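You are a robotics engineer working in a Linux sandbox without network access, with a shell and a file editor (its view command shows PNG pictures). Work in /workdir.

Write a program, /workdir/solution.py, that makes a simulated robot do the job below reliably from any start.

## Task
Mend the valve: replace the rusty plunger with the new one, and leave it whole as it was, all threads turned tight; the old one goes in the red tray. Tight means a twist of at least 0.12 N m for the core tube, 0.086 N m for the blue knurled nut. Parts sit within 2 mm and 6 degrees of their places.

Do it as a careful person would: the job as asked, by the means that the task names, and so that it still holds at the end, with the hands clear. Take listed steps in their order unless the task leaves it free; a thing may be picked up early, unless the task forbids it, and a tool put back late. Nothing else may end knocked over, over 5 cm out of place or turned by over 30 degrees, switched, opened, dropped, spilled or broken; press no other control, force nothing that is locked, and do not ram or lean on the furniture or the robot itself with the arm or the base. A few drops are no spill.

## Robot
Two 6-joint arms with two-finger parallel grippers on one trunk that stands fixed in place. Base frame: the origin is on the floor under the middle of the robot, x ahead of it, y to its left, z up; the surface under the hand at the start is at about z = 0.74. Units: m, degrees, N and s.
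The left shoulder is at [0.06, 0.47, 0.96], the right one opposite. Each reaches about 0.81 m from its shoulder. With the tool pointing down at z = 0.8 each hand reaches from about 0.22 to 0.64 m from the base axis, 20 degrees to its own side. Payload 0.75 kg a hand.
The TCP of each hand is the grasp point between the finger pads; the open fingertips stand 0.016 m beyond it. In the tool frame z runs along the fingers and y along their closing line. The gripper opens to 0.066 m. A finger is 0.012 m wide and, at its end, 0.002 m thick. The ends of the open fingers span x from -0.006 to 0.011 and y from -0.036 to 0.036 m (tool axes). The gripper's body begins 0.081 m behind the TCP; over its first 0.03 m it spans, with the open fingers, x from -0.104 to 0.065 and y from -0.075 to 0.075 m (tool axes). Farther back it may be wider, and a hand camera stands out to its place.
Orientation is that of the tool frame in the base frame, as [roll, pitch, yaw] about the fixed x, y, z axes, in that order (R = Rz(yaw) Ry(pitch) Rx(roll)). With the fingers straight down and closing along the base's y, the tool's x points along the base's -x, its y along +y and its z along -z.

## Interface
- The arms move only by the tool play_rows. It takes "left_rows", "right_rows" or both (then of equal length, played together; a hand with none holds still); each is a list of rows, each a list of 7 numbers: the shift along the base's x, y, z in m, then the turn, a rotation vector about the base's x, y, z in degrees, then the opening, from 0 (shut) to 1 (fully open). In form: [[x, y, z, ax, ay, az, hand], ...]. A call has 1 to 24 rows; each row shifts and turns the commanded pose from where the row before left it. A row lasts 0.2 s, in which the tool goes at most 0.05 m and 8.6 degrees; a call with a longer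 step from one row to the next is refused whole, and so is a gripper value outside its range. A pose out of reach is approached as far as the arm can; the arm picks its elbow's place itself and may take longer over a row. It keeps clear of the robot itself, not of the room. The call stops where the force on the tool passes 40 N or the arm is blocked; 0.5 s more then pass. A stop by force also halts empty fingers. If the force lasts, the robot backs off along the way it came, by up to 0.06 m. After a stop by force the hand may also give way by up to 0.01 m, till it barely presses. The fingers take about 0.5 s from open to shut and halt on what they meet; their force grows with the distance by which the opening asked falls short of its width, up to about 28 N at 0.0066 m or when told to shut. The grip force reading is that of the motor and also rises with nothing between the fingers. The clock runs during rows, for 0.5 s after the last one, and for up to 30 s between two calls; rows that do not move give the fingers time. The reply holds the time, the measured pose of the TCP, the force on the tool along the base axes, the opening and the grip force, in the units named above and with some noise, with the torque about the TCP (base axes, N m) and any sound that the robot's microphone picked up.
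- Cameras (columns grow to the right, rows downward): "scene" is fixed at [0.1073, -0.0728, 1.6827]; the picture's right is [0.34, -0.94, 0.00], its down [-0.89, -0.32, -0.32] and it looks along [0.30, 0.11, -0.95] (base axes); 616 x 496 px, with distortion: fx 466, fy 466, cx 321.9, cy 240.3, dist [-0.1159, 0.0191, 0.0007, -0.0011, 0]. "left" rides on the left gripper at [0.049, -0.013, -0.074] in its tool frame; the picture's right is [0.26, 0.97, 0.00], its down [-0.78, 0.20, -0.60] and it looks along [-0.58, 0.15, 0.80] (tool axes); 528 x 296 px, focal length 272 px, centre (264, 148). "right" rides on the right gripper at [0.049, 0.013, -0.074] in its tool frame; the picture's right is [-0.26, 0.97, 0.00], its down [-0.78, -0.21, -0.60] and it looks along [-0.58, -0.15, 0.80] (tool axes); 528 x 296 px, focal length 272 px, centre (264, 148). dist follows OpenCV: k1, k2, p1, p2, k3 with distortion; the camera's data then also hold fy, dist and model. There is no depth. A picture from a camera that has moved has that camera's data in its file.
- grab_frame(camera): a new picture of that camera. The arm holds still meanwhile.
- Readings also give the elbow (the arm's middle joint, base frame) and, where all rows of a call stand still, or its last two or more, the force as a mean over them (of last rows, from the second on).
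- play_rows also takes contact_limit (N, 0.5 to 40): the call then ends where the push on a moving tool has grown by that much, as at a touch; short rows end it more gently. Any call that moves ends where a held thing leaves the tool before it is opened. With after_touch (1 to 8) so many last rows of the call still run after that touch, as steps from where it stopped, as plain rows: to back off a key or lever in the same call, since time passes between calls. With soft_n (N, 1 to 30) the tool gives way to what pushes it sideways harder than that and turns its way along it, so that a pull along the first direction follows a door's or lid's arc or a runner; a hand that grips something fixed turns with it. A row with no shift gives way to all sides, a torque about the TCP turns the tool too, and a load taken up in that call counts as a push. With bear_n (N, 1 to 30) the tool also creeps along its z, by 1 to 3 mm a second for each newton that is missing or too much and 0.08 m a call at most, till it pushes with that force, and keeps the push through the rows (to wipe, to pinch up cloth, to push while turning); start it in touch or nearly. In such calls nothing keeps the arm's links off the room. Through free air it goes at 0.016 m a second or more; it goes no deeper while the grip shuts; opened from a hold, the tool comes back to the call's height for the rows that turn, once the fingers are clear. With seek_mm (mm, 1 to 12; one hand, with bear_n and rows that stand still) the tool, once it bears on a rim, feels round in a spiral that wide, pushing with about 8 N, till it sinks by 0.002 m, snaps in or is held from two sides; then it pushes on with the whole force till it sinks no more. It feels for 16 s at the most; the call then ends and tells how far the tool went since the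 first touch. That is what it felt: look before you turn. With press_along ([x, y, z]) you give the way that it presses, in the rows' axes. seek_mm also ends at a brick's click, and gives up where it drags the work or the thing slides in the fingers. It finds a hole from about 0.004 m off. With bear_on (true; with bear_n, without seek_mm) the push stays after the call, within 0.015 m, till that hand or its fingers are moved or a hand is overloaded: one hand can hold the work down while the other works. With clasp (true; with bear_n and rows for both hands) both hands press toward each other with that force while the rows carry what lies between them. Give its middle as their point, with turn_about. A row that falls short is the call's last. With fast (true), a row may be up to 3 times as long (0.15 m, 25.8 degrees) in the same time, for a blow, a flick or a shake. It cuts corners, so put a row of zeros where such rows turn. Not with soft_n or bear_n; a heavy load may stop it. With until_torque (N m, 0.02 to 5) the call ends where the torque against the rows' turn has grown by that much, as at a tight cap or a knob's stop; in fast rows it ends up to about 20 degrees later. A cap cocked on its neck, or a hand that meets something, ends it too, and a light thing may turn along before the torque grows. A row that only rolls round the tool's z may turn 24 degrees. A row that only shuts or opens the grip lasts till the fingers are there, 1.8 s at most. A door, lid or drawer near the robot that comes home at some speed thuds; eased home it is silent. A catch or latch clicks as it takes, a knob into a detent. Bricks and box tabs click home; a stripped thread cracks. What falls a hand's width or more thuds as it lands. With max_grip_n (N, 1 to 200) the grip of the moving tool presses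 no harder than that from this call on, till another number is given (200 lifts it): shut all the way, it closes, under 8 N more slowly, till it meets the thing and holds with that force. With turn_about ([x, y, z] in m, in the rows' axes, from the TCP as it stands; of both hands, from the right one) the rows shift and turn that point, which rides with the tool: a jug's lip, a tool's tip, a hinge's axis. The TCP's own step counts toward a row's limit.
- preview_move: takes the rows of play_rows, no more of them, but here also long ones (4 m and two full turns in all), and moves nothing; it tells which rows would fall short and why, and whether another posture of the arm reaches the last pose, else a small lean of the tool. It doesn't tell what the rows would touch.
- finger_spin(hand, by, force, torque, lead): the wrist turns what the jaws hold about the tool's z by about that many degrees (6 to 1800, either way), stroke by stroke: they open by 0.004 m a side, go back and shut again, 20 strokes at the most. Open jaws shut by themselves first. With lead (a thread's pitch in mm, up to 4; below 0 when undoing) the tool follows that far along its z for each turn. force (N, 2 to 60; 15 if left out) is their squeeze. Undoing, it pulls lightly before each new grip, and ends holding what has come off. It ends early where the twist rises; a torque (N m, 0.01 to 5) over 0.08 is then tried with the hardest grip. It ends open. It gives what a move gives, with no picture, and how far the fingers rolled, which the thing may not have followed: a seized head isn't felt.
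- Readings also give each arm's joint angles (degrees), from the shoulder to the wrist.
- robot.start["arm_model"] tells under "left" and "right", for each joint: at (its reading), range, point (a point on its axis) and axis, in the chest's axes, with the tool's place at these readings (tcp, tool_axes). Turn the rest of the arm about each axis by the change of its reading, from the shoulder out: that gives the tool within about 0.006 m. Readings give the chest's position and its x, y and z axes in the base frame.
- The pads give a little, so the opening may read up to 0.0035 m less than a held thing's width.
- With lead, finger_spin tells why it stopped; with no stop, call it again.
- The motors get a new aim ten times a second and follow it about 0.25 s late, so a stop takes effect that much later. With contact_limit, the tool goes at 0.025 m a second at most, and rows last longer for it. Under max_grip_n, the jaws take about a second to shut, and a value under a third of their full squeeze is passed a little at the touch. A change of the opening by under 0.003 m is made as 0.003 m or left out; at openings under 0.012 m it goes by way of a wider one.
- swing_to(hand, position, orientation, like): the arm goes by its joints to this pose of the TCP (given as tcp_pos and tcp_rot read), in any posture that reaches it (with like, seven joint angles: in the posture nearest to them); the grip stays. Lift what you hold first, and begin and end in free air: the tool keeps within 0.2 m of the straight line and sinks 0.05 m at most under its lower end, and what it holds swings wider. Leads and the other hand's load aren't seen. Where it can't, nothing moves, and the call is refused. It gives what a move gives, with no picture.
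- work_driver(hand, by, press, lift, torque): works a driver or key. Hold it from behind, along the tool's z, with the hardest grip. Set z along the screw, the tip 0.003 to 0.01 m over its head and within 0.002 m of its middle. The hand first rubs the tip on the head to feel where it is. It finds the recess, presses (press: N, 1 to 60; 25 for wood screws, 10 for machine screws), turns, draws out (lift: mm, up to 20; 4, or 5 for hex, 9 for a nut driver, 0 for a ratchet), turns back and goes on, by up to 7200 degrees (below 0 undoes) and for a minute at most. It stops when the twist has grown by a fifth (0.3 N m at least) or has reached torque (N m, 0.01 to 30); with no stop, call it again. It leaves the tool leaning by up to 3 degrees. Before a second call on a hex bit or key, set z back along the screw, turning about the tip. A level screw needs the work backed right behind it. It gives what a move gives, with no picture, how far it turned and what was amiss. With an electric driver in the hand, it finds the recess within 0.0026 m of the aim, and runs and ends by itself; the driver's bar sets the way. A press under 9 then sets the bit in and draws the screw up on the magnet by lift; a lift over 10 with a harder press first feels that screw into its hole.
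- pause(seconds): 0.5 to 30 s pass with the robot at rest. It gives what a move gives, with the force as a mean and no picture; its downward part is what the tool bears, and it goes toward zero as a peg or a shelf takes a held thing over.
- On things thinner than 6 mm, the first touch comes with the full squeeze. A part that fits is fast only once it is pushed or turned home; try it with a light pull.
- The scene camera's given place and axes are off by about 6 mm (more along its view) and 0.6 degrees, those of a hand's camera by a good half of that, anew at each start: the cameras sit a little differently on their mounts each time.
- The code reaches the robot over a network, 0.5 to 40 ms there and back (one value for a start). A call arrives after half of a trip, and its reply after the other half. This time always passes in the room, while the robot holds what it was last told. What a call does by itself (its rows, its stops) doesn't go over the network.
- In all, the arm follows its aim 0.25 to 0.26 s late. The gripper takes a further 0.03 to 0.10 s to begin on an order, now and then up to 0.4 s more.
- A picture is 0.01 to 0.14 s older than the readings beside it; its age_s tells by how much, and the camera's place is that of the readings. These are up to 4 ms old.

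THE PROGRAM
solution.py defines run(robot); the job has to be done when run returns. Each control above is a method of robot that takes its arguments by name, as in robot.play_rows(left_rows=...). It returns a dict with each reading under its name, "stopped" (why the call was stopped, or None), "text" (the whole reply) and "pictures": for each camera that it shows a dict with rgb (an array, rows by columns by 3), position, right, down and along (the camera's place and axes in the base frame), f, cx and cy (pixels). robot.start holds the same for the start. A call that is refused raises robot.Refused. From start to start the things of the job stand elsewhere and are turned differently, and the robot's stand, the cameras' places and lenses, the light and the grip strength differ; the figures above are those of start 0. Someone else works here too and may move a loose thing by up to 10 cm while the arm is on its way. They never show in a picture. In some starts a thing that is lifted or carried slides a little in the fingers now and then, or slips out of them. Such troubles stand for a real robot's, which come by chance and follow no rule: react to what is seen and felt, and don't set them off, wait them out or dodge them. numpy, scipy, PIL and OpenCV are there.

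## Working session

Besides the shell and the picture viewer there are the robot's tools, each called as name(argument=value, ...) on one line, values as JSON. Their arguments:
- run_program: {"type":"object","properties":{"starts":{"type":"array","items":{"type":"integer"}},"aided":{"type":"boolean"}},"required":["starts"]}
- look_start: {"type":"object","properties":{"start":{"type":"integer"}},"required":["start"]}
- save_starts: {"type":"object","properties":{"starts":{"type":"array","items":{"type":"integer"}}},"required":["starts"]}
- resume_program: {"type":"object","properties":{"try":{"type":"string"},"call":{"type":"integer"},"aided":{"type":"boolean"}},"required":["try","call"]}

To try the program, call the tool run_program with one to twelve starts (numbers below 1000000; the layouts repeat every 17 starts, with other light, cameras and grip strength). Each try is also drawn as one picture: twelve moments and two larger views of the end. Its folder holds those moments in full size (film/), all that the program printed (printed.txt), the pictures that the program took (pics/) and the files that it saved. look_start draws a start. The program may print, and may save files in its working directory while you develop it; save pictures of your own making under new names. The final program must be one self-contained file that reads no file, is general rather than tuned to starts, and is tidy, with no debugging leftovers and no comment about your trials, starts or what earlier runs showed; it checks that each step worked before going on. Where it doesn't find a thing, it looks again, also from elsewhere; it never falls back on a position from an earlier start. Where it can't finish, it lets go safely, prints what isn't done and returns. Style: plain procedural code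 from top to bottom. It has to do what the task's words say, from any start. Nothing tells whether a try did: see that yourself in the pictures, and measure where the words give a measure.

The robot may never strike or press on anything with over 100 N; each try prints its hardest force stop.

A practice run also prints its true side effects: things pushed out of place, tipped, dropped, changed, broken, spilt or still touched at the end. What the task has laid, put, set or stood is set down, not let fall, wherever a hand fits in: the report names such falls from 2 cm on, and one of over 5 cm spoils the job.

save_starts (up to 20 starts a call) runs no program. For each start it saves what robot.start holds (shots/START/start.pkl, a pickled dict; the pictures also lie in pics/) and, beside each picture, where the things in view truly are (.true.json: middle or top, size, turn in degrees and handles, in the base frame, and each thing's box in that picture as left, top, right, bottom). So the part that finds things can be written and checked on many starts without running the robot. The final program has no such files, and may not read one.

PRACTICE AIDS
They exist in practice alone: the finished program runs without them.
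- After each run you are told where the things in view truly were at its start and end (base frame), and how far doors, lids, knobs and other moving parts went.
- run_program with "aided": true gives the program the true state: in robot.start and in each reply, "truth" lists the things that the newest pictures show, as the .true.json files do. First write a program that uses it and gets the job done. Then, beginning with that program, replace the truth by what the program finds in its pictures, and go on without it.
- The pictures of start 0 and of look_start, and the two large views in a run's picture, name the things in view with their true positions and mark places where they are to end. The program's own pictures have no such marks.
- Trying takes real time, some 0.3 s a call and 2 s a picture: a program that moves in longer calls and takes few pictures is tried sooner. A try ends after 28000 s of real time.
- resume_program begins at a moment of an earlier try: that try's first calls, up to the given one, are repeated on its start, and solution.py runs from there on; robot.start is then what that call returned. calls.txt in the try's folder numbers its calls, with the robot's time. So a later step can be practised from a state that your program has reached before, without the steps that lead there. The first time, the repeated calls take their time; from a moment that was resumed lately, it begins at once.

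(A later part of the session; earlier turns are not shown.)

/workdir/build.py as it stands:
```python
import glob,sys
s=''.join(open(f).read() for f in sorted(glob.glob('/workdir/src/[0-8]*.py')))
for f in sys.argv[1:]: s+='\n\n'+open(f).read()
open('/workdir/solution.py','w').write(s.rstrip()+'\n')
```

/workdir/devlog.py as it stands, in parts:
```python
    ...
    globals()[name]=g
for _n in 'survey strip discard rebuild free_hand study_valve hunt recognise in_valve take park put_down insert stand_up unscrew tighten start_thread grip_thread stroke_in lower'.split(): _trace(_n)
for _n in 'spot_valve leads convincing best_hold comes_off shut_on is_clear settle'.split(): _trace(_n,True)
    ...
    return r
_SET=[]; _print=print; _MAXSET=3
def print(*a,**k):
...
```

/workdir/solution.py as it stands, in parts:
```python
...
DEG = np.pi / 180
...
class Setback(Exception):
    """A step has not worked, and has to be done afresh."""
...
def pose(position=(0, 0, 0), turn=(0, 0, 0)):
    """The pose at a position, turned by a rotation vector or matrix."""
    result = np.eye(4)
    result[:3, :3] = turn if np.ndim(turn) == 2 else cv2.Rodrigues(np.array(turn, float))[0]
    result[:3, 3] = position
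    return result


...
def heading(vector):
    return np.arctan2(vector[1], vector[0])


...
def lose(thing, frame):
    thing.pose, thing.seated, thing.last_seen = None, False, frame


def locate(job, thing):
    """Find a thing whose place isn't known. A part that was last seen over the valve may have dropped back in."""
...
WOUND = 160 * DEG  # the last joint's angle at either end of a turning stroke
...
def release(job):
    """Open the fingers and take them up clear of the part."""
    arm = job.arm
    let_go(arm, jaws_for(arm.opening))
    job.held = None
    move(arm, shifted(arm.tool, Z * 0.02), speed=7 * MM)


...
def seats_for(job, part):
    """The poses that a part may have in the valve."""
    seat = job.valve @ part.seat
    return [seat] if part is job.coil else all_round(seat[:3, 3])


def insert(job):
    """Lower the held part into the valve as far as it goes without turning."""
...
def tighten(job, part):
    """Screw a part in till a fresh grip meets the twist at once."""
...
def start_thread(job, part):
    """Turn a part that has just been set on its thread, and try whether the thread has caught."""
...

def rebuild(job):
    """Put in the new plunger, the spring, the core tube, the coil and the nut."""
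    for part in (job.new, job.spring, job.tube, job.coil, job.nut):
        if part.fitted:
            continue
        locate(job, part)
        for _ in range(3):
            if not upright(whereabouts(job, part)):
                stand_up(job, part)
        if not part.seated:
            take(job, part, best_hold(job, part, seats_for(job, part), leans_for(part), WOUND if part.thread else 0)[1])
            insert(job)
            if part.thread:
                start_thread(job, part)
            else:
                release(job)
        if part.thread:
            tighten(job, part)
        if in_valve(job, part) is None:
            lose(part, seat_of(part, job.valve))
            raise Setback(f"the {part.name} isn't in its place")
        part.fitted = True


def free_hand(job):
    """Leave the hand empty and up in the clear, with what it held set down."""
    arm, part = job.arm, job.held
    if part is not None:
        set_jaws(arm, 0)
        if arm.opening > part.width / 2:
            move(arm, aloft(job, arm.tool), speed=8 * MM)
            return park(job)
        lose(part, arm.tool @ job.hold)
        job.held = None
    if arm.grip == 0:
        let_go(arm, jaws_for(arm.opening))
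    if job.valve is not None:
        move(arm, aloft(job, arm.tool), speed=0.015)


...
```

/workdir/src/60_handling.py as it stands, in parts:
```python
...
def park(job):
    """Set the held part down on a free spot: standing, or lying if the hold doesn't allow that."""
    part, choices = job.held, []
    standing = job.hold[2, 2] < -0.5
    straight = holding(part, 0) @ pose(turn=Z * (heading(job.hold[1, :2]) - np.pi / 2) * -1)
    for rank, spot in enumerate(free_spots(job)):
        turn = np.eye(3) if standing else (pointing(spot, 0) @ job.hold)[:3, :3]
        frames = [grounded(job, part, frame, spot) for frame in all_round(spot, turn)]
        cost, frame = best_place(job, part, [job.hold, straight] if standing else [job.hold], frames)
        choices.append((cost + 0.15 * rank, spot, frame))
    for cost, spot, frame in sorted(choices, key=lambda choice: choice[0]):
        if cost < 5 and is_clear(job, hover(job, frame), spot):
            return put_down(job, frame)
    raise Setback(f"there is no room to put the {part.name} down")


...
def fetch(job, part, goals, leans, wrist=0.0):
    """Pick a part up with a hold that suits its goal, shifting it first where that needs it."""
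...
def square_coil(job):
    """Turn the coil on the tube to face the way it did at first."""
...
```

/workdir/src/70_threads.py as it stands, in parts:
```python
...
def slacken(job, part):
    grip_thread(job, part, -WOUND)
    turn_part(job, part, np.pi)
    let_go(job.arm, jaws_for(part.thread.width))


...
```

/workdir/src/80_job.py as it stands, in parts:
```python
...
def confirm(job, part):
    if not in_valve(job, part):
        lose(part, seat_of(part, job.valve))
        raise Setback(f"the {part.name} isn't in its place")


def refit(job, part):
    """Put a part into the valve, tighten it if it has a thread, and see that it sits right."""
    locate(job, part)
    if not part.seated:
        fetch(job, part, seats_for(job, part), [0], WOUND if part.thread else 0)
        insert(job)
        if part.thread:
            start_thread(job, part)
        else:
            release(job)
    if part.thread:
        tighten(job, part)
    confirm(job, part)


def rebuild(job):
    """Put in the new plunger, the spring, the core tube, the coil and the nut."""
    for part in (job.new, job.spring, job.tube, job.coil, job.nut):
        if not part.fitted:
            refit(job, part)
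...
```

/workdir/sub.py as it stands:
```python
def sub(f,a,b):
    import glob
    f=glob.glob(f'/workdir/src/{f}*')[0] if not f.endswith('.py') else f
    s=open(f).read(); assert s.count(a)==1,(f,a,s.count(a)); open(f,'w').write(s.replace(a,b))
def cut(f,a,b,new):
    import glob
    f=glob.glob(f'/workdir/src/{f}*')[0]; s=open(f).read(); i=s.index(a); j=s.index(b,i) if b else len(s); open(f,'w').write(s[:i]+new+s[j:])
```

```bash
cd /workdir; cat sub.py; cat lg.sh; cat tw.py; cat dv.py; ls runs | tail -12
```

```text
def sub(f,a,b):
    import glob
    f=glob.glob(f'/workdir/src/{f}*')[0] if not f.endswith('.py') else f
    s=open(f).read(); assert s.count(a)==1,(f,a,s.count(a)); open(f,'w').write(s.replace(a,b))
def cut(f,a,b,new):
    import glob
    f=glob.glob(f'/workdir/src/{f}*')[0]; s=open(f).read(); i=s.index(a); j=s.index(b,i) if b else len(s); open(f,'w').write(s[:i]+new+s[j:])
#!/bin/bash
# lg.sh run [from-pattern] [lines]
f=$(ls -d /workdir/runs/$1*|head -1)/dev.txt
sed -n "/${2:-survey}/,\$p" $f | grep -v '^ *\. ' | grep -v -e 'look ' -e settle -e '> lower' -e '= valve' -e '< grip_thread' -e 'shut_on.*True'| head -${3:-60} | cut -c1-150
import sys,re,glob
for run in sorted(glob.glob(f'/workdir/runs/{sys.argv[1]}*')):
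    t=open(run+'/dev.txt').read().split('\n'); S=[]; cur=None
    for l in t:
        if '> stroke_in' in l: cur=[l.split()[2],[]]; S.append(cur); ind=len(l)-len(l.lstrip())
        elif cur and len(l)-len(l.lstrip())<=ind: cur=None
        elif cur:
            m=re.search(r'\[ *(\S+) +(\S+) +(\S+) *\] q6 (\S+) .*Tz (\S+) op (\S+) (\S+)',l)
            if m: cur[1].append([float(x) for x in m.groups()])
    for n in ('core','nut'):
        for _,r in [s for s in S if s[0]==n][-int(sys.argv[2]):]:
            r2=r[-int(sys.argv[3]):]
            print(run[-8:],n,len(r),'q6 %d..%d'%(r2[0][3],r2[-1][3]),' '.join('%d'%round(x[4]*100) for x in r2),'| d %.1f'%(((r2[0][0]-r2[-1][0])**2+(r2[0][1]-r2[-1][1])**2)**.5),'grip',r2[-1][6])
import glob, pickle, sys, numpy as np, cv2
from PIL import Image
exec(compile(''.join(open(f).read() for f in sorted(glob.glob('/workdir/src/[0-8]*.py'))),'lib','exec'))
np.set_printoptions(suppress=True,precision=2,linewidth=200)
def draw(view,items,scale=3,crop=None,color=(255,255,0),auto=None):
    v=cv2.resize(np.clip(view.image,0,255).astype(np.uint8),None,fx=scale,fy=scale,interpolation=cv2.INTER_CUBIC); allp=[]
    for solids,frame in items:
        _,px,_=visible_edges(view,solids,frame,3); allp.append(px)
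        for p in px: cv2.circle(v,(int((p[0]+.5)*scale),int((p[1]+.5)*scale)),1 if scale>2.5 else 0,color,-1)
    if auto:
        c=np.concatenate(allp); c=(c.min(0)+c.max(0))/2 if len(c) else np.array([264,148]); 
        v=np.pad(v,((auto[1],auto[1]),(auto[0],auto[0]),(0,0))); x=int(c[0]*scale+auto[0]/2); y=int(c[1]*scale+auto[1]/2); v=v[y:y+auto[1],x:x+auto[0]]
    if crop: v=v[int(crop[1]*scale):int(crop[3]*scale),int(crop[0]*scale):int(crop[2]*scale)]
    return np.ascontiguousarray(v[::-1,::-1])
def tile(T,cols=3,out='/workdir/v/a.png'):
    T=list(T)
    while len(T)%cols: T.append(np.zeros_like(T[0]))
    Image.fromarray(np.vstack([np.hstack(T[i:i+cols]) for i in range(0,len(T),cols)])).save(out)
def tune(make,params,cases,steps=(1,0.5,0.25,0.12),refit=None,keys=None):
    """coordinate search on shape params; cases: list of [view,frame]"""
    def score(p):
        S=make(**p); t=0;n=0
        for view,frame in cases:
            _,px,nn=visible_edges(view,S,frame)
            if len(px)<2: continue
            o,s=edge_peaks(view,px,nn,3); t+=((s*np.exp(-0.5*(o/1.0)**2)).max(1)-0.35).sum(); n+=len(px)
        return t
    p=dict(params); best=score(p)
    for st in steps:
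        for k in (keys or p):
            for sg in (1,-1):
                while True:
                    q=dict(p); q[k]+=sg*st; s=score(q)
                    if s>best: best,p=s,q
                    else: break
        if refit: refit(make(**p)); best=score(p)
    return {k:round(v,2) for k,v in p.items()}
def lv(run,k):
    d=pickle.load(open(f'/workdir/runs/{run}/views/{k:03d}.pkl','rb')); d['image']=d['image'].astype(np.float32); return SimpleNamespace(**d)
U6=np.array([1e3]*3+[57.3]*3)
def runs(pat): return sorted(glob.glob(f'/workdir/runs/{pat}'))
def load(run):
    d,k=pickle.load(open(f'{run}/a.pkl','rb')); arm=SimpleNamespace(**d); V=[]
    for f in sorted(glob.glob(f'{run}/views/*.pkl')):
        x=pickle.load(open(f,'rb')); x['image']=x['image'].astype(np.float32); x['maps']=None; V.append(SimpleNamespace(**x))
    return arm,V,k
def replace(arm,v):
    v.tool=true_tool(arm,v.joints,v.read,arm.errors); v.camera=v.tool@arm.mount; v.blockers=moved(fingers(v.opening),v.tool); return v
exec(compile(''.join(open('/workdir/devlog.py').read().split('def restore')[1].split('_look=look')[0].join(['def restore',''])),'dl','exec'))
def getview(run,k):
    run=run if run.startswith('/') else runs(run+'*')[0]
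    d=pickle.load(open(f'{run}/views/{k:03d}.pkl','rb')); d['image']=cv2.imdecode(d['image'],1).astype(np.float32); d['maps']=d['colours']=None
    global new_arm; keep=new_arm; new_arm=lambda r,h:SimpleNamespace(); job=new_job(None); new_arm=keep
    import os
    restore(job,d.pop('job'),pickle.load(open(f'{run}/maps.pkl','rb')) if os.path.exists(f'{run}/maps.pkl') else None)
    return job,placed(job.arm,SimpleNamespace(**d))
def allviews(run):
    run=run if run.startswith('/') else runs(run+'*')[0]
    for k in range(len(glob.glob(f'{run}/views/*.pkl'))): yield (k,*getview(run,k))
def localview(job,v): return SimpleNamespace(**{**vars(v),'camera':job.arm.mount,'blockers':moved(fingers(v.opening),pose())})
030_start31
030_start33
030_start40
030_start47
030_start49
031_start1
032_start1
032_start3
033_start1
033_start3
034_start1
034_start3
```

```bash
cd /workdir; cat > /tmp/e.py <<'E'
from sub import *
sub('60','''pose(turn=Z * (heading(job.hold[1, :2]) - np.pi / 2) * -1)''','''pose(turn=Z * np.arctan2(*job.hold[1, :2]))''')
cut('80','def rebuild(job):','def free_hand','''def true_up_coil(job):
    """See that the coil faces the way it did at first, and turn it back where it doesn't."""
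    coil, nut = job.coil, job.nut
    for _ in range(4):
        confirm(job, coil)
        if abs(coil.spin) < (4.5 if nut.seated else 2.0) * DEG:
            return
        if nut.seated:
            nut.fitted = False
            slacken(job, nut)
        square_coil(job)
        if nut.seated:
            refit(job, nut)
    raise Setback("the coil doesn't stay square to the valve")


def rebuild(job):
    """Put in the new plunger, the spring, the core tube, the coil and the nut."""
    for part in (job.new, job.spring, job.tube, job.coil):
        refit(job, part)
    true_up_coil(job)
    refit(job, job.nut)
    true_up_coil(job)


''')
cut('80','def refit(job, part):','def true_up_coil','''def refit(job, part):
    """Put a part into the valve, tighten it if it has a thread, and see that it sits right."""
    if part.fitted:
        return
    locate(job, part)
    if not part.seated:
        fetch(job, part, seats_for(job, part), [0], WOUND if part.thread else 0)
        insert(job)
        if part.thread:
            start_thread(job, part)
        else:
            release(job)
    if part.thread:
        tighten(job, part)
    confirm(job, part)
    part.fitted = True


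''')
sub('50','''    thing.pose, thing.seated, thing.last_seen = None, False, frame''','''    thing.pose, thing.seated, thing.fitted, thing.last_seen = None, False, False, frame''')
sub('devlog.py','insert stand_up unscrew','insert shift fetch grasp square_coil slacken refit true_up_coil unscrew')
sub('devlog.py','_MAXSET=3','_MAXSET=6')
E
python /tmp/e.py 2>&1 || PYTHONPATH=. python /tmp/e.py; python build.py devlog.py; python -m pyflakes solution.py 2>&1 | head; python -c "import ast;ast.parse(open('solution.py').read())"
```

```text
python3.13: No module named pyflakes
```

```bash
cd /workdir; grep -n "def true_up_coil" -A3 solution.py | head; grep -n "arctan2(\*job" solution.py; grep -n "_MAXSET=" solution.py
```

```text
1569:def true_up_coil(job):
1570-    """See that the coil faces the way it did at first, and turn it back where it doesn't."""
1571-    coil, nut = job.coil, job.nut
1572-    for _ in range(4):
1324:    straight = holding(part, 0) @ pose(turn=Z * np.arctan2(*job.hold[1, :2]))
1721:_SET=[]; _print=print; _MAXSET=6
```

run_program(starts=[5,9,12,16,7,14], aided=true)

```text
start 5: the program ran to its end; ended at 1260 s after 982 calls; force stops 0; side effects: none; picture: runs/035_start5/film.png
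truly, at the start (base frame, m): new plunger middle [0.349, 0.132, 0.771], turned 75.0 degrees; black coil middle [0.37, 0.16, 0.834], turned -45.0 degrees; core tube middle [0.368, 0.163, 0.83], turned -45.0 degrees; blue knurled nut middle [0.368, 0.163, 0.86], turned -45.0 degrees; reject tray top [0.53, 0.074, 0.744], turned 128.0 degrees; plunger holder middle [0.481, 0.007, 0.75], turned -45.0 degrees; valve leaflet middle [0.558, 0.387, 0.873], turned -31.0 degrees; red tray middle [0.53, 0.074, 0.752], turned 128.0 degrees
truly, at the end (base frame, m): black coil middle [0.37, 0.16, 0.834], turned -43.0 degrees; core tube middle [0.368, 0.163, 0.83], turned 88.0 degrees; blue knurled nut middle [0.368, 0.163, 0.86], turned 5.0 degrees; rusty plunger middle [0.531, 0.072, 0.767], turned -45.0 degrees; reject tray top [0.53, 0.074, 0.744], turned 128.0 degrees; red tray middle [0.53, 0.074, 0.752], turned 128.0 degrees; plunger holder middle [0.481, 0.007, 0.75], turned -45.0 degrees; valve leaflet middle [0.558, 0.387, 0.873], turned -31.0 degrees
The valve is mended.

start 9: the program ran to its end; ended at 560 s after 425 calls; force stops 0; side effects: none; picture: runs/035_start9/film.png
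truly, at the start (base frame, m): new plunger middle [0.358, 0.055, 0.763], turned -42.0 degrees; black coil middle [0.425, 0.001, 0.834], turned -90.0 degrees; core tube middle [0.425, 0.005, 0.83], turned -90.0 degrees; blue knurled nut middle [0.425, 0.005, 0.86], turned -90.0 degrees; reject tray top [0.508, -0.123, 0.744], turned 121.0 degrees; plunger holder middle [0.395, -0.185, 0.75], turned -90.0 degrees; red tray middle [0.508, -0.123, 0.752], turned 121.0 degrees; red lead middle [0.333, -0.461, 0.745]; blue lead middle [0.363, -0.473, 0.746]
truly, at the end (base frame, m): new plunger middle [0.358, 0.055, 0.763], turned -42.0 degrees; black coil middle [0.423, 0.002, 0.834], turned -122.0 degrees; core tube middle [0.425, 0.005, 0.83], turned -90.0 degrees; red tray middle [0.508, -0.123, 0.752], turned 121.0 degrees; plunger holder middle [0.395, -0.185, 0.75], turned -90.0 degrees; valve leaflet middle [0.739, -0.074, 0.873], turned -83.0 degrees; red lead middle [0.333, -0.461, 0.745]; blue lead middle [0.363, -0.473, 0.746]; blue plug middle [0.386, -0.523, 0.747], turned -90.0 degrees; red plug middle [0.386, -0.569, 0.747], turned -90.0 degrees
Setback: the fingers didn't get a proper grip on the nut
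Setback: the fingers didn't get a proper grip on the nut
Setback: the fingers didn't get a proper grip on the nut
Setback: the fingers didn't get a proper grip on the nut
Setback: the fingers didn't get a proper grip on the nut
Setback: the fingers didn't get a proper grip on the nut

start 12: the program ran to its end; ended at 956 s after 565 calls; force stops 0; side effects: new plunger is still touched; picture: runs/035_start12/film.png
truly, at the start (base frame, m): new plunger middle [0.358, 0.293, 0.747], turned -89.0 degrees; black coil middle [0.425, 0.251, 0.834], turned -90.0 degrees; core tube middle [0.425, 0.255, 0.83], turned -90.0 degrees; blue knurled nut middle [0.425, 0.255, 0.86], turned -90.0 degrees; reject tray top [0.491, 0.087, 0.744], turned 96.0 degrees; plunger holder middle [0.395, 0.065, 0.75], turned -90.0 degrees; red tray middle [0.491, 0.087, 0.752], turned 96.0 degrees; red lead middle [0.333, -0.211, 0.745]; blue lead middle [0.363, -0.223, 0.746]; blue plug middle [0.386, -0.273, 0.747], turned -90.0 degrees; red plug middle [0.386, -0.319, 0.747], turned -90.0 degrees; valve leaflet middle [0.69, 0.208, 0.873], turned -102.0 degrees
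truly, at the end (base frame, m): new plunger middle [0.498, 0.405, 0.851], turned 164.0 degrees; plunger spring middle [0.32, 0.36, 0.748], turned -86.0 degrees; black coil middle [0.324, 0.168, 0.76], turned -44.0 degrees; core tube middle [0.531, 0.338, 0.774], turned 180.0 degrees; blue knurled nut middle [0.425, 0.39, 0.747], turned -159.0 degrees; rusty plunger middle [0.491, 0.087, 0.767], turned -164.0 degrees; reject tray top [0.491, 0.087, 0.744], turned 96.0 degrees; valve leaflet middle [0.69, 0.208, 0.873], turned -102.0 degrees; red plug middle [0.386, -0.319, 0.747], turned -90.0 degrees; red tray middle [0.491, 0.087, 0.752], turned 96.0 degrees; blue plug middle [0.386, -0.273, 0.747], turned -90.0 degrees; blue lead middle [0.363, -0.223, 0.746]; red lead middle [0.333, -0.211, 0.745]; plunger holder middle [0.395, 0.065, 0.75], turned -90.0 degrees
Setback: the new plunger is not where it was
Setback: there is no room to put the new plunger down
Setback: there is no room to put the new plunger down
Setback: there is no room to put the new plunger down
Setback: there is no room to put the new plunger down
Setback: there is no room to put the new plunger down

start 16: the program ran to its end; ended at 1394 s after 876 calls; force stops 0; side effects: none; picture: runs/035_start16/film.png
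truly, at the start (base frame, m): new plunger middle [0.397, 0.223, 0.747], turned -45.0 degrees; black coil middle [0.37, 0.16, 0.834], turned -45.0 degrees; core tube middle [0.368, 0.163, 0.83], turned -45.0 degrees; blue knurled nut middle [0.368, 0.163, 0.86], turned -45.0 degrees; reject tray top [0.51, 0.122, 0.744], turned -93.0 degrees; plunger holder middle [0.481, 0.007, 0.75], turned -45.0 degrees; red tray middle [0.51, 0.122, 0.752], turned -93.0 degrees; valve leaflet middle [0.591, 0.382, 0.873], turned -42.0 degrees
truly, at the end (base frame, m): new plunger middle [0.224, 0.268, 0.747], turned -103.0 degrees; plunger spring middle [0.283, 0.056, 0.748], turned -16.0 degrees; black coil middle [0.38, 0.294, 0.76], turned -30.0 degrees; core tube middle [0.467, 0.263, 0.774], turned -75.0 degrees; blue knurled nut middle [0.36, 0.025, 0.747], turned -168.0 degrees; rusty plunger middle [0.511, 0.121, 0.767], turned -45.0 degrees; reject tray top [0.51, 0.122, 0.744], turned -94.0 degrees; red tray middle [0.51, 0.122, 0.752], turned -94.0 degrees; plunger holder middle [0.481, 0.007, 0.75], turned -45.0 degrees; valve leaflet middle [0.591, 0.382, 0.873], turned -42.0 degrees
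Setback: stopped in row 4 (left hand): the held thing left the tool; the commanded pose is now the measured one
Setback: the new plunger is nowhere to be seen
Setback: the new plunger is nowhere to be seen
Setback: the new plunger is not where it was
Setback: the fingers met something on their way down to the new plunger
Setback: the new plunger is not where it was

start 7: the program ran to its end; ended at 1270 s after 966 calls; force stops 0; side effects: none; picture: runs/035_start7/film.png
truly, at the start (base frame, m): new plunger middle [0.236, -0.053, 0.763], turned 177.0 degrees; black coil middle [0.375, 0.051, 0.834], turned -90.0 degrees; core tube middle [0.375, 0.055, 0.83], turned -90.0 degrees; blue knurled nut middle [0.375, 0.055, 0.86], turned -90.0 degrees; reject tray top [0.459, -0.047, 0.744], turned 59.0 degrees; plunger holder middle [0.345, -0.135, 0.75], turned -90.0 degrees; red tray middle [0.459, -0.047, 0.752], turned 59.0 degrees; red lead middle [0.283, -0.411, 0.745]; blue lead middle [0.313, -0.423, 0.746]; valve leaflet middle [0.697, -0.052, 0.873], turned -92.0 degrees
truly, at the end (base frame, m): black coil middle [0.375, 0.051, 0.834], turned -90.0 degrees; core tube middle [0.375, 0.055, 0.83], turned 11.0 degrees; blue knurled nut middle [0.375, 0.055, 0.86], turned -56.0 degrees; rusty plunger middle [0.459, -0.048, 0.767], turned -89.0 degrees; reject tray top [0.459, -0.047, 0.744], turned 59.0 degrees; red tray middle [0.459, -0.047, 0.752], turned 59.0 degrees; plunger holder middle [0.345, -0.135, 0.75], turned -90.0 degrees; red lead middle [0.283, -0.411, 0.745]; blue lead middle [0.313, -0.423, 0.746]; blue plug middle [0.336, -0.473, 0.747], turned -90.0 degrees; red plug middle [0.336, -0.519, 0.747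], turned -90.0 degrees; valve leaflet middle [0.697, -0.052, 0.873], turned -92.0 degrees
The valve is mended.

start 14: the program ran to its end; ended at 1833 s after 1425 calls; force stops 0; side effects: none; picture: runs/035_start14/film.png
truly, at the start (base frame, m): new plunger middle [0.465, 0.023, 0.763], turned -151.0 degrees; black coil middle [0.375, 0.151, 0.834], turned -90.0 degrees; core tube middle [0.375, 0.155, 0.83], turned -90.0 degrees; blue knurled nut middle [0.375, 0.155, 0.86], turned -90.0 degrees; reject tray top [0.381, -0.124, 0.744], turned -176.0 degrees; plunger holder middle [0.345, -0.035, 0.75], turned -90.0 degrees; red tray middle [0.381, -0.124, 0.752], turned -176.0 degrees; valve leaflet middle [0.611, 0.123, 0.873], turned -96.0 degrees; red lead middle [0.283, -0.311, 0.745]; blue lead middle [0.313, -0.323, 0.746]; blue plug middle [0.336, -0.373, 0.747], turned -90.0 degrees; red plug middle [0.336, -0.419, 0.747], turned -90.0 degrees
truly, at the end (base frame, m): black coil middle [0.375, 0.151, 0.834], turned -87.0 degrees; core tube middle [0.375, 0.155, 0.83], turned 28.0 degrees; blue knurled nut middle [0.375, 0.155, 0.86], turned -56.0 degrees; rusty plunger middle [0.388, -0.125, 0.767], turned -150.0 degrees; reject tray top [0.381, -0.124, 0.744], turned -176.0 degrees; valve leaflet middle [0.611, 0.123, 0.873], turned -96.0 degrees; plunger holder middle [0.345, -0.035, 0.75], turned -90.0 degrees; blue lead middle [0.313, -0.323, 0.746]; red lead middle [0.283, -0.311, 0.745]; blue plug middle [0.336, -0.373, 0.747], turned -90.0 degrees; red plug middle [0.336, -0.419, 0.747], turned -90.0 degrees; red tray middle [0.381, -0.124, 0.752], turned -176.0 degrees
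Setback: the spring has slid in the fingers
Setback: stopped in row 6 (left hand): the held thing left the tool; the commanded pose is now the measured one
Setback: the coil doesn't go in
The valve is mended.
```

```bash
cd /workdir; sed -n '/> strip/,$p' runs/035_start9/dev.txt | head -120 | cut -c1-190
```

```text
> strip  call 56
  > unscrew nut call 56
    > grip_thread nut -2.793 call 56
      .  108.0 [311.8   9.8 891. ] q6 96 F [-0.2, -0.5, -2.8] Tz 0.01 op 0.066 0.1  
      .  118.2 [410.9  -4.5 900.4] q6 -158 F [-5.4, 7.6, -0.5] Tz 0.03 op 0.066 0.0  
      .  119.2 [412.1  -4.7 898.1] q6 -159 F [-5.6, 7.4, -0.1] Tz 0.04 op 0.066 0.2  
      .  120.3 [412.1  -4.8 898.1] q6 -159 F [-3.3, 4.9, 0.7] Tz 0.07 op 0.044 0.1  
      > lower <[412.5  -5.2 869.4] z[   0    0 -100] y-33> call 61
        .  121.5 [412.8  -4.4 885.2] q6 -159 F [6.6, -8.9, -0.7] Tz 0.09 op 0.044 0.0  
        .  122.6 [412.6  -4.5 877.7] q6 -159 F [7.0, -9.4, -0.3] Tz 0.01 op 0.044 0.1  
        .  123.9 [411.7  -5.3 873.7] q6 -159 F [7.6, -10.3, 0.3] Tz 0.06 op 0.044 0.1  
        .  125.0 [413.6  -5.5 875.3] q6 -159 F [3.9, -4.8, -0.9] Tz 0.03 op 0.044 0.1  
        .  126.2 [411.9  -4.3 871.3] q6 -159 F [0.6, -1.4, -0.7] Tz 0.04 op 0.044 0.0  
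        .  127.3 [413.5  -5.9 872.3] q6 -159 F [5.8, -8.6, 0.7] Tz 0.05 op 0.044 0.1  
        .  128.5 [412.3  -5.9 871.6] q6 -159 F [6.0, -8.0, -0.3] Tz 0.08 op 0.044 0.0  
        .  129.7 [412.3  -3.6 868.1] q6 -159 F [-1.7, 2.5, -2.0] Tz 0.08 op 0.044 0.0  
      < lower -0.001284
      .  130.6 [412.5  -4.7 873.5] q6 -160 F [-4.0, 4.8, -1.6] Tz 0.05 op 0.044 0.0  
      look 16 call 71
      = valve 0.78 n266 [ 0.3  0.3 -0.1  0.   0.1 -0. ]
        .  131.7 [414.7  -5.7 869.3] q6 -160 F [-5.5, 8.3, 0.4] Tz -0.01 op 0.044 0.1  
        .  132.9 [413.6  -5.2 867.1] q6 -160 F [2.2, -3.8, 3.3] Tz 0.07 op 0.044 0.3  
        .  134.1 [413.2  -5.1 870.8] q6 -160 F [-6.0, 8.1, -0.8] Tz 0.04 op 0.044 0.0  
        .  135.2 [412.9  -5.1 866.9] q6 -159 F [4.5, -7.0, 5.9] Tz 0.09 op 0.044 0.1  
        .  136.4 [412.5  -4.2 867. ] q6 -160 F [-2.2, 2.9, 2.5] Tz 0.06 op 0.044 0.1  
        .  137.6 [412.7  -4.9 868.5] q6 -160 F [-4.4, 5.2, 0.6] Tz 0.07 op 0.044 0.1  
      = settle <[413.   -5.  869.3] z[   0    0 -100] y-34> -> True
        .  138.7 [412.4  -5.4 868.5] q6 -160 F [-5.8, 8.1, 0.6] Tz -0.01 op 0.0268 33.5  
        .  139.7 [412.4  -5.4 868.5] q6 -160 F [-5.9, 7.6, 0.4] Tz -0.01 op 0.0268 33.0  
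      = shut_on nut 0.028 -> True
    < grip_thread <[413.   -5.  850.3] z[  0   0 100] y89>
    .  143.8 [412.5  -5.7 869.6] q6 159 F [3.7, -4.7, 6.3] Tz -0.09 op 0.0268 32.5  
      .  144.9 [412.5  -5.7 869.7] q6 158 F [0.0, 0.7, 4.4] Tz -0.07 op 0.0268 32.8  
      .  146.3 [412.3  -5.6 869.8] q6 159 F [-5.5, 6.4, -6.1] Tz -0.03 op 0.0268 32.9  
    = comes_off  -> False
    .  147.5 [412.4  -5.7 869.7] q6 158 F [-5.9, 8.9, -3.5] Tz -0.07 op 0.0268 32.7  
    .  148.4 [413.1  -7.7 869.6] q6 159 F [2.9, -4.1, 0.8] Tz -0.04 op 0.0438 0.1  
    > grip_thread nut -2.793 call 84
      .  152.6 [414.   -5.5 862.3] q6 -160 F [2.7, -3.2, -2.9] Tz 0.05 op 0.044 1.1  
      look 17 call 86
      = valve 0.76 n273 [ 0.4  0.2  0.1  0.1  0.  -0.1]
        .  153.7 [412.2  -4.5 869.6] q6 -160 F [6.3, -8.8, -0.8] Tz 0.09 op 0.0438 0.0  
        .  154.8 [413.9  -7.1 873.3] q6 -160 F [4.4, -5.3, 0.0] Tz 0.05 op 0.0438 0.0  
        .  155.8 [412.4  -5.1 873.1] q6 -160 F [-3.6, 3.6, -1.3] Tz 0.08 op 0.0438 0.1  
        .  157.0 [413.6  -6.  871. ] q6 -159 F [2.7, -4.8, -1.1] Tz 0.09 op 0.0438 0.1  
        .  158.1 [413.9  -5.5 877.9] q6 -160 F [-4.7, 6.7, -0.7] Tz 0.05 op 0.0438 0.0  
        .  159.1 [413.1  -4.7 866.9] q6 -160 F [-0.4, 0.4, -0.4] Tz 0.06 op 0.0438 0.2  
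        .  160.0 [413.   -5.  874.2] q6 -160 F [-5.0, 7.2, -0.6] Tz -0.04 op 0.0438 0.1  
        .  161.0 [411.3  -5.5 868.7] q6 -160 F [-5.0, 5.8, -0.6] Tz 0.04 op 0.0438 0.1  
        .  162.1 [412.6  -4.8 868.2] q6 -159 F [5.2, -6.6, 0.9] Tz 0.05 op 0.0438 0.0  
        .  163.3 [413.7  -6.3 870.6] q6 -160 F [5.9, -10.2, -0.7] Tz 0.07 op 0.0438 0.1  
        .  164.4 [413.3  -5.3 876.4] q6 -160 F [0.5, -3.4, -0.7] Tz 0.07 op 0.0438 0.1  
        .  165.4 [413.6  -5.7 881.1] q6 -160 F [-5.9, 6.7, -0.4] Tz 0.03 op 0.0438 0.1  
        .  166.3 [411.8  -6.  868. ] q6 -160 F [1.3, -2.1, 0.6] Tz 0.01 op 0.0438 0.0  
        .  167.3 [412.9  -6.3 870.1] q6 -160 F [2.9, -3.1, 0.1] Tz -0.01 op 0.0438 0.1  
      = settle <[413.   -5.2 870.8] z[   0    0 -100] y-34> -> False
        .  168.4 [412.7  -5.9 870.6] q6 -159 F [4.7, -6.6, 3.7] Tz -0.05 op 0.0264 33.1  
        .  169.4 [412.7  -5.9 870.6] q6 -159 F [4.0, -5.9, 2.8] Tz -0.06 op 0.0264 32.5  
      = shut_on nut 0.028 -> True
    < grip_thread <[413.   -5.2 851.8] z[  0   0 100] y89>
    .  173.6 [412.6  -6.3 871.8] q6 159 F [-0.9, 1.0, -0.8] Tz -0.1 op 0.0262 33.3  
      .  174.8 [412.7  -6.4 871.7] q6 159 F [3.4, -3.9, 2.1] Tz -0.05 op 0.0262 32.5  
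      .  176.2 [412.5  -6.2 871.9] q6 159 F [0.3, -0.9, -7.9] Tz 0.01 op 0.0262 32.8  
    = comes_off  -> False
    .  177.3 [412.6  -6.2 871.8] q6 158 F [3.6, -3.7, -4.5] Tz -0.07 op 0.0262 33.0  
    .  178.4 [411.9  -6.9 874.3] q6 158 F [7.2, -8.5, -0.8] Tz -0.05 op 0.044 0.1  
    > grip_thread nut -2.793 call 107
      .  180.3 [409.1  -7.5 887.5] q6 59 F [-1.7, 3.2, 0.8] Tz 0.12 op 0.044 0.2  left hand out of reach, approached as far as the arm can: row 6 (row 6: the arm is stretched; short by 0.002
      look 18 call 109
      = valve 0.73 n312 [-0.1 -0.4 -0.  -0.  -0.1 -0. ]
        .  181.4 [409.4  -4.  867. ] q6 59 F [0.4, -1.8, 2.2] Tz 0.07 op 0.044 0.0  
        .  182.3 [412.   -5.2 871.4] q6 59 F [-6.2, 7.8, -0.4] Tz -0.08 op 0.044 0.1  
      = settle <[412.2  -5.6 872. ] z[   0    0 -100] y-176> -> True
        .  183.5 [412.   -5.5 871.4] q6 59 F [3.0, -5.9, 6.8] Tz 0.03 op 0.0268 33.1  
        .  184.4 [412.   -5.5 871.4] q6 59 F [3.4, -5.2, 6.4] Tz -0.02 op 0.0268 33.1  
      = shut_on nut 0.028 -> True
    < grip_thread <[412.2  -5.6 853. ] z[  0   0 100] y89>
    .  186.4 [412.2  -5.7 871.8] q6 160 F [1.4, -2.4, 5.9] Tz -0.1 op 0.0268 33.1  
      .  187.5 [412.2  -5.6 871.9] q6 159 F [-2.0, 1.9, 0.6] Tz -0.07 op 0.0266 32.8  
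      .  188.9 [412.1  -5.7 872. ] q6 159 F [-1.4, 1.3, -7.6] Tz -0.04 op 0.0266 32.8  
    = comes_off  -> False
    .  190.1 [412.2  -5.7 871.9] q6 159 F [2.1, -3.2, -0.4] Tz -0.1 op 0.0266 32.5  
    .  191.3 [412.9  -5.6 873.6] q6 159 F [-0.1, 0.2, -0.9] Tz -0.05 op 0.0438 0.2  
    > grip_thread nut -2.793 call 118
      .  193.0 [412.8  -5.6 883.3] q6 80 F [-1.7, 2.1, 1.3] Tz 0.08 op 0.0438 0.1  left hand out of reach, approached as far as the arm can: row 5 (row 5: the arm is stretched; short by 0.00
      look 19 call 120
      = valve 0.69 n217 [ 0.1 -0.6 -0.1 -0.  -0.1  0. ]
        .  194.1 [412.5  -4.  867.1] q6 80 F [5.9, -7.9, 3.0] Tz 0.01 op 0.0438 0.1  
        .  195.1 [413.8  -4.6 871.9] q6 80 F [1.8, -3.6, -0.3] Tz -0.05 op 0.0438 0.0  
        .  196.3 [412.9  -7.2 878.7] q6 80 F [2.1, -3.1, 1.4] Tz -0.03 op 0.0438 0.1  
        .  197.2 [413.2  -4.1 875.5] q6 80 F [-3.7, 5.6, 0.7] Tz -0.07 op 0.0438 0.1  
        .  198.2 [412.8  -4.1 867. ] q6 80 F [5.1, -6.9, 5.0] Tz -0.05 op 0.0436 0.0  
        .  199.1 [413.2  -4.9 871.7] q6 80 F [-4.8, 8.1, 0.0] Tz 0.06 op 0.0438 0.0  
        .  200.4 [412.4  -6.4 870.9] q6 79 F [-5.0, 7.3, -0.1] Tz -0.08 op 0.0438 0.1  
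        .  201.5 [412.5  -6.2 867.1] q6 80 F [6.1, -7.3, 3.1] Tz -0.1 op 0.0438 0.1  
        .  202.5 [411.4  -5.7 871. ] q6 80 F [-1.4, 2.7, -1.6] Tz -0.07 op 0.0438 0.1  
        .  203.6 [412.9  -6.9 878. ] q6 80 F [-6.2, 7.9, 0.0] Tz -0.05 op 0.0438 0.1  
        .  204.6 [412.   -5.8 870.2] q6 80 F [-5.4, 8.0, -1.2] Tz -0.04 op 0.0438 0.0  
        .  205.7 [413.5  -5.8 867. ] q6 80 F [4.8, -6.8, 2.0] Tz -0.07 op 0.0438 0.1  
        .  206.7 [412.8  -5.2 877.6] q6 80 F [-1.9, 3.2, -1.8] Tz -0.05 op 0.0438 0.1  
        .  207.7 [413.2  -5.7 868.2] q6 80 F [6.5, -8.4, -0.7] Tz -0.07 op 0.0438 0.1  
      = settle <[412.5  -5.8 872.3] z[   0    0 -100] y-155> -> False
        .  208.8 [413.2  -5.  868.4] q6 80 F [5.9, -8.5, 0.6] Tz -0.05 op 0.0262 33.0  
        .  209.7 [413.2  -5.  868.5] q6 80 F [6.9, -8.1, -1.2] Tz -0.08 op 0.0262 32.9  
      = shut_on nut 0.028 -> True
    < grip_thread <[412.5  -5.8 853.3] z[  0   0 100] y89>
    .  211.5 [411.8  -4.5 868.8] q6 160 F [1.3, -1.7, 0.3] Tz -0.05 op 0.0262 32.8  
      .  212.6 [411.8  -4.4 868.9] q6 160 F [-1.7, 2.6, -0.2] Tz -0.09 op 0.0262 33.2  
      .  214.0 [411.6  -4.3 869. ] q6 160 F [-5.0, 5.7, -4.2] Tz 0.03 op 0.0262 33.3  
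    = comes_off  -> False
    .  215.2 [411.7  -4.5 868.8] q6 160 F [6.1, -7.0, 1.9] Tz -0.08 op 0.0262 32.6  
    .  216.3 [410.4  -3.1 869.9] q6 160 F [-4.0, 3.5, -1.4] Tz -0.06 op 0.044 0.0  
    > grip_thread nut -2.793 call 141
      .  220.4 [412.9  -1.9 867.6] q6 -160 F [3.6, -6.5, 0.7] Tz 0.08 op 0.044 0.1  
      look 20 call 143
      = valve 0.80 n239 [ 0.3  0.   0.1  0.   0.  -0.1]
        .  221.5 [412.8  -3.5 867.2] q6 -160 F [7.2, -9.6, 0.0] Tz -0.03 op 0.044 0.0  
        .  222.5 [414.1  -7.3 878.7] q6 -159 F [5.3, -7.8, -0.1] Tz 0.03 op 0.044 0.0  
        .  223.4 [412.5  -6.1 873.5] q6 -160 F [5.7, -7.4, -0.6] Tz 0.05 op 0.044 0.0  
        .  224.6 [411.9  -5.  873. ] q6 -160 F [-0.1, -1.0, -2.2] Tz 0.05 op 0.044 0.1  
```

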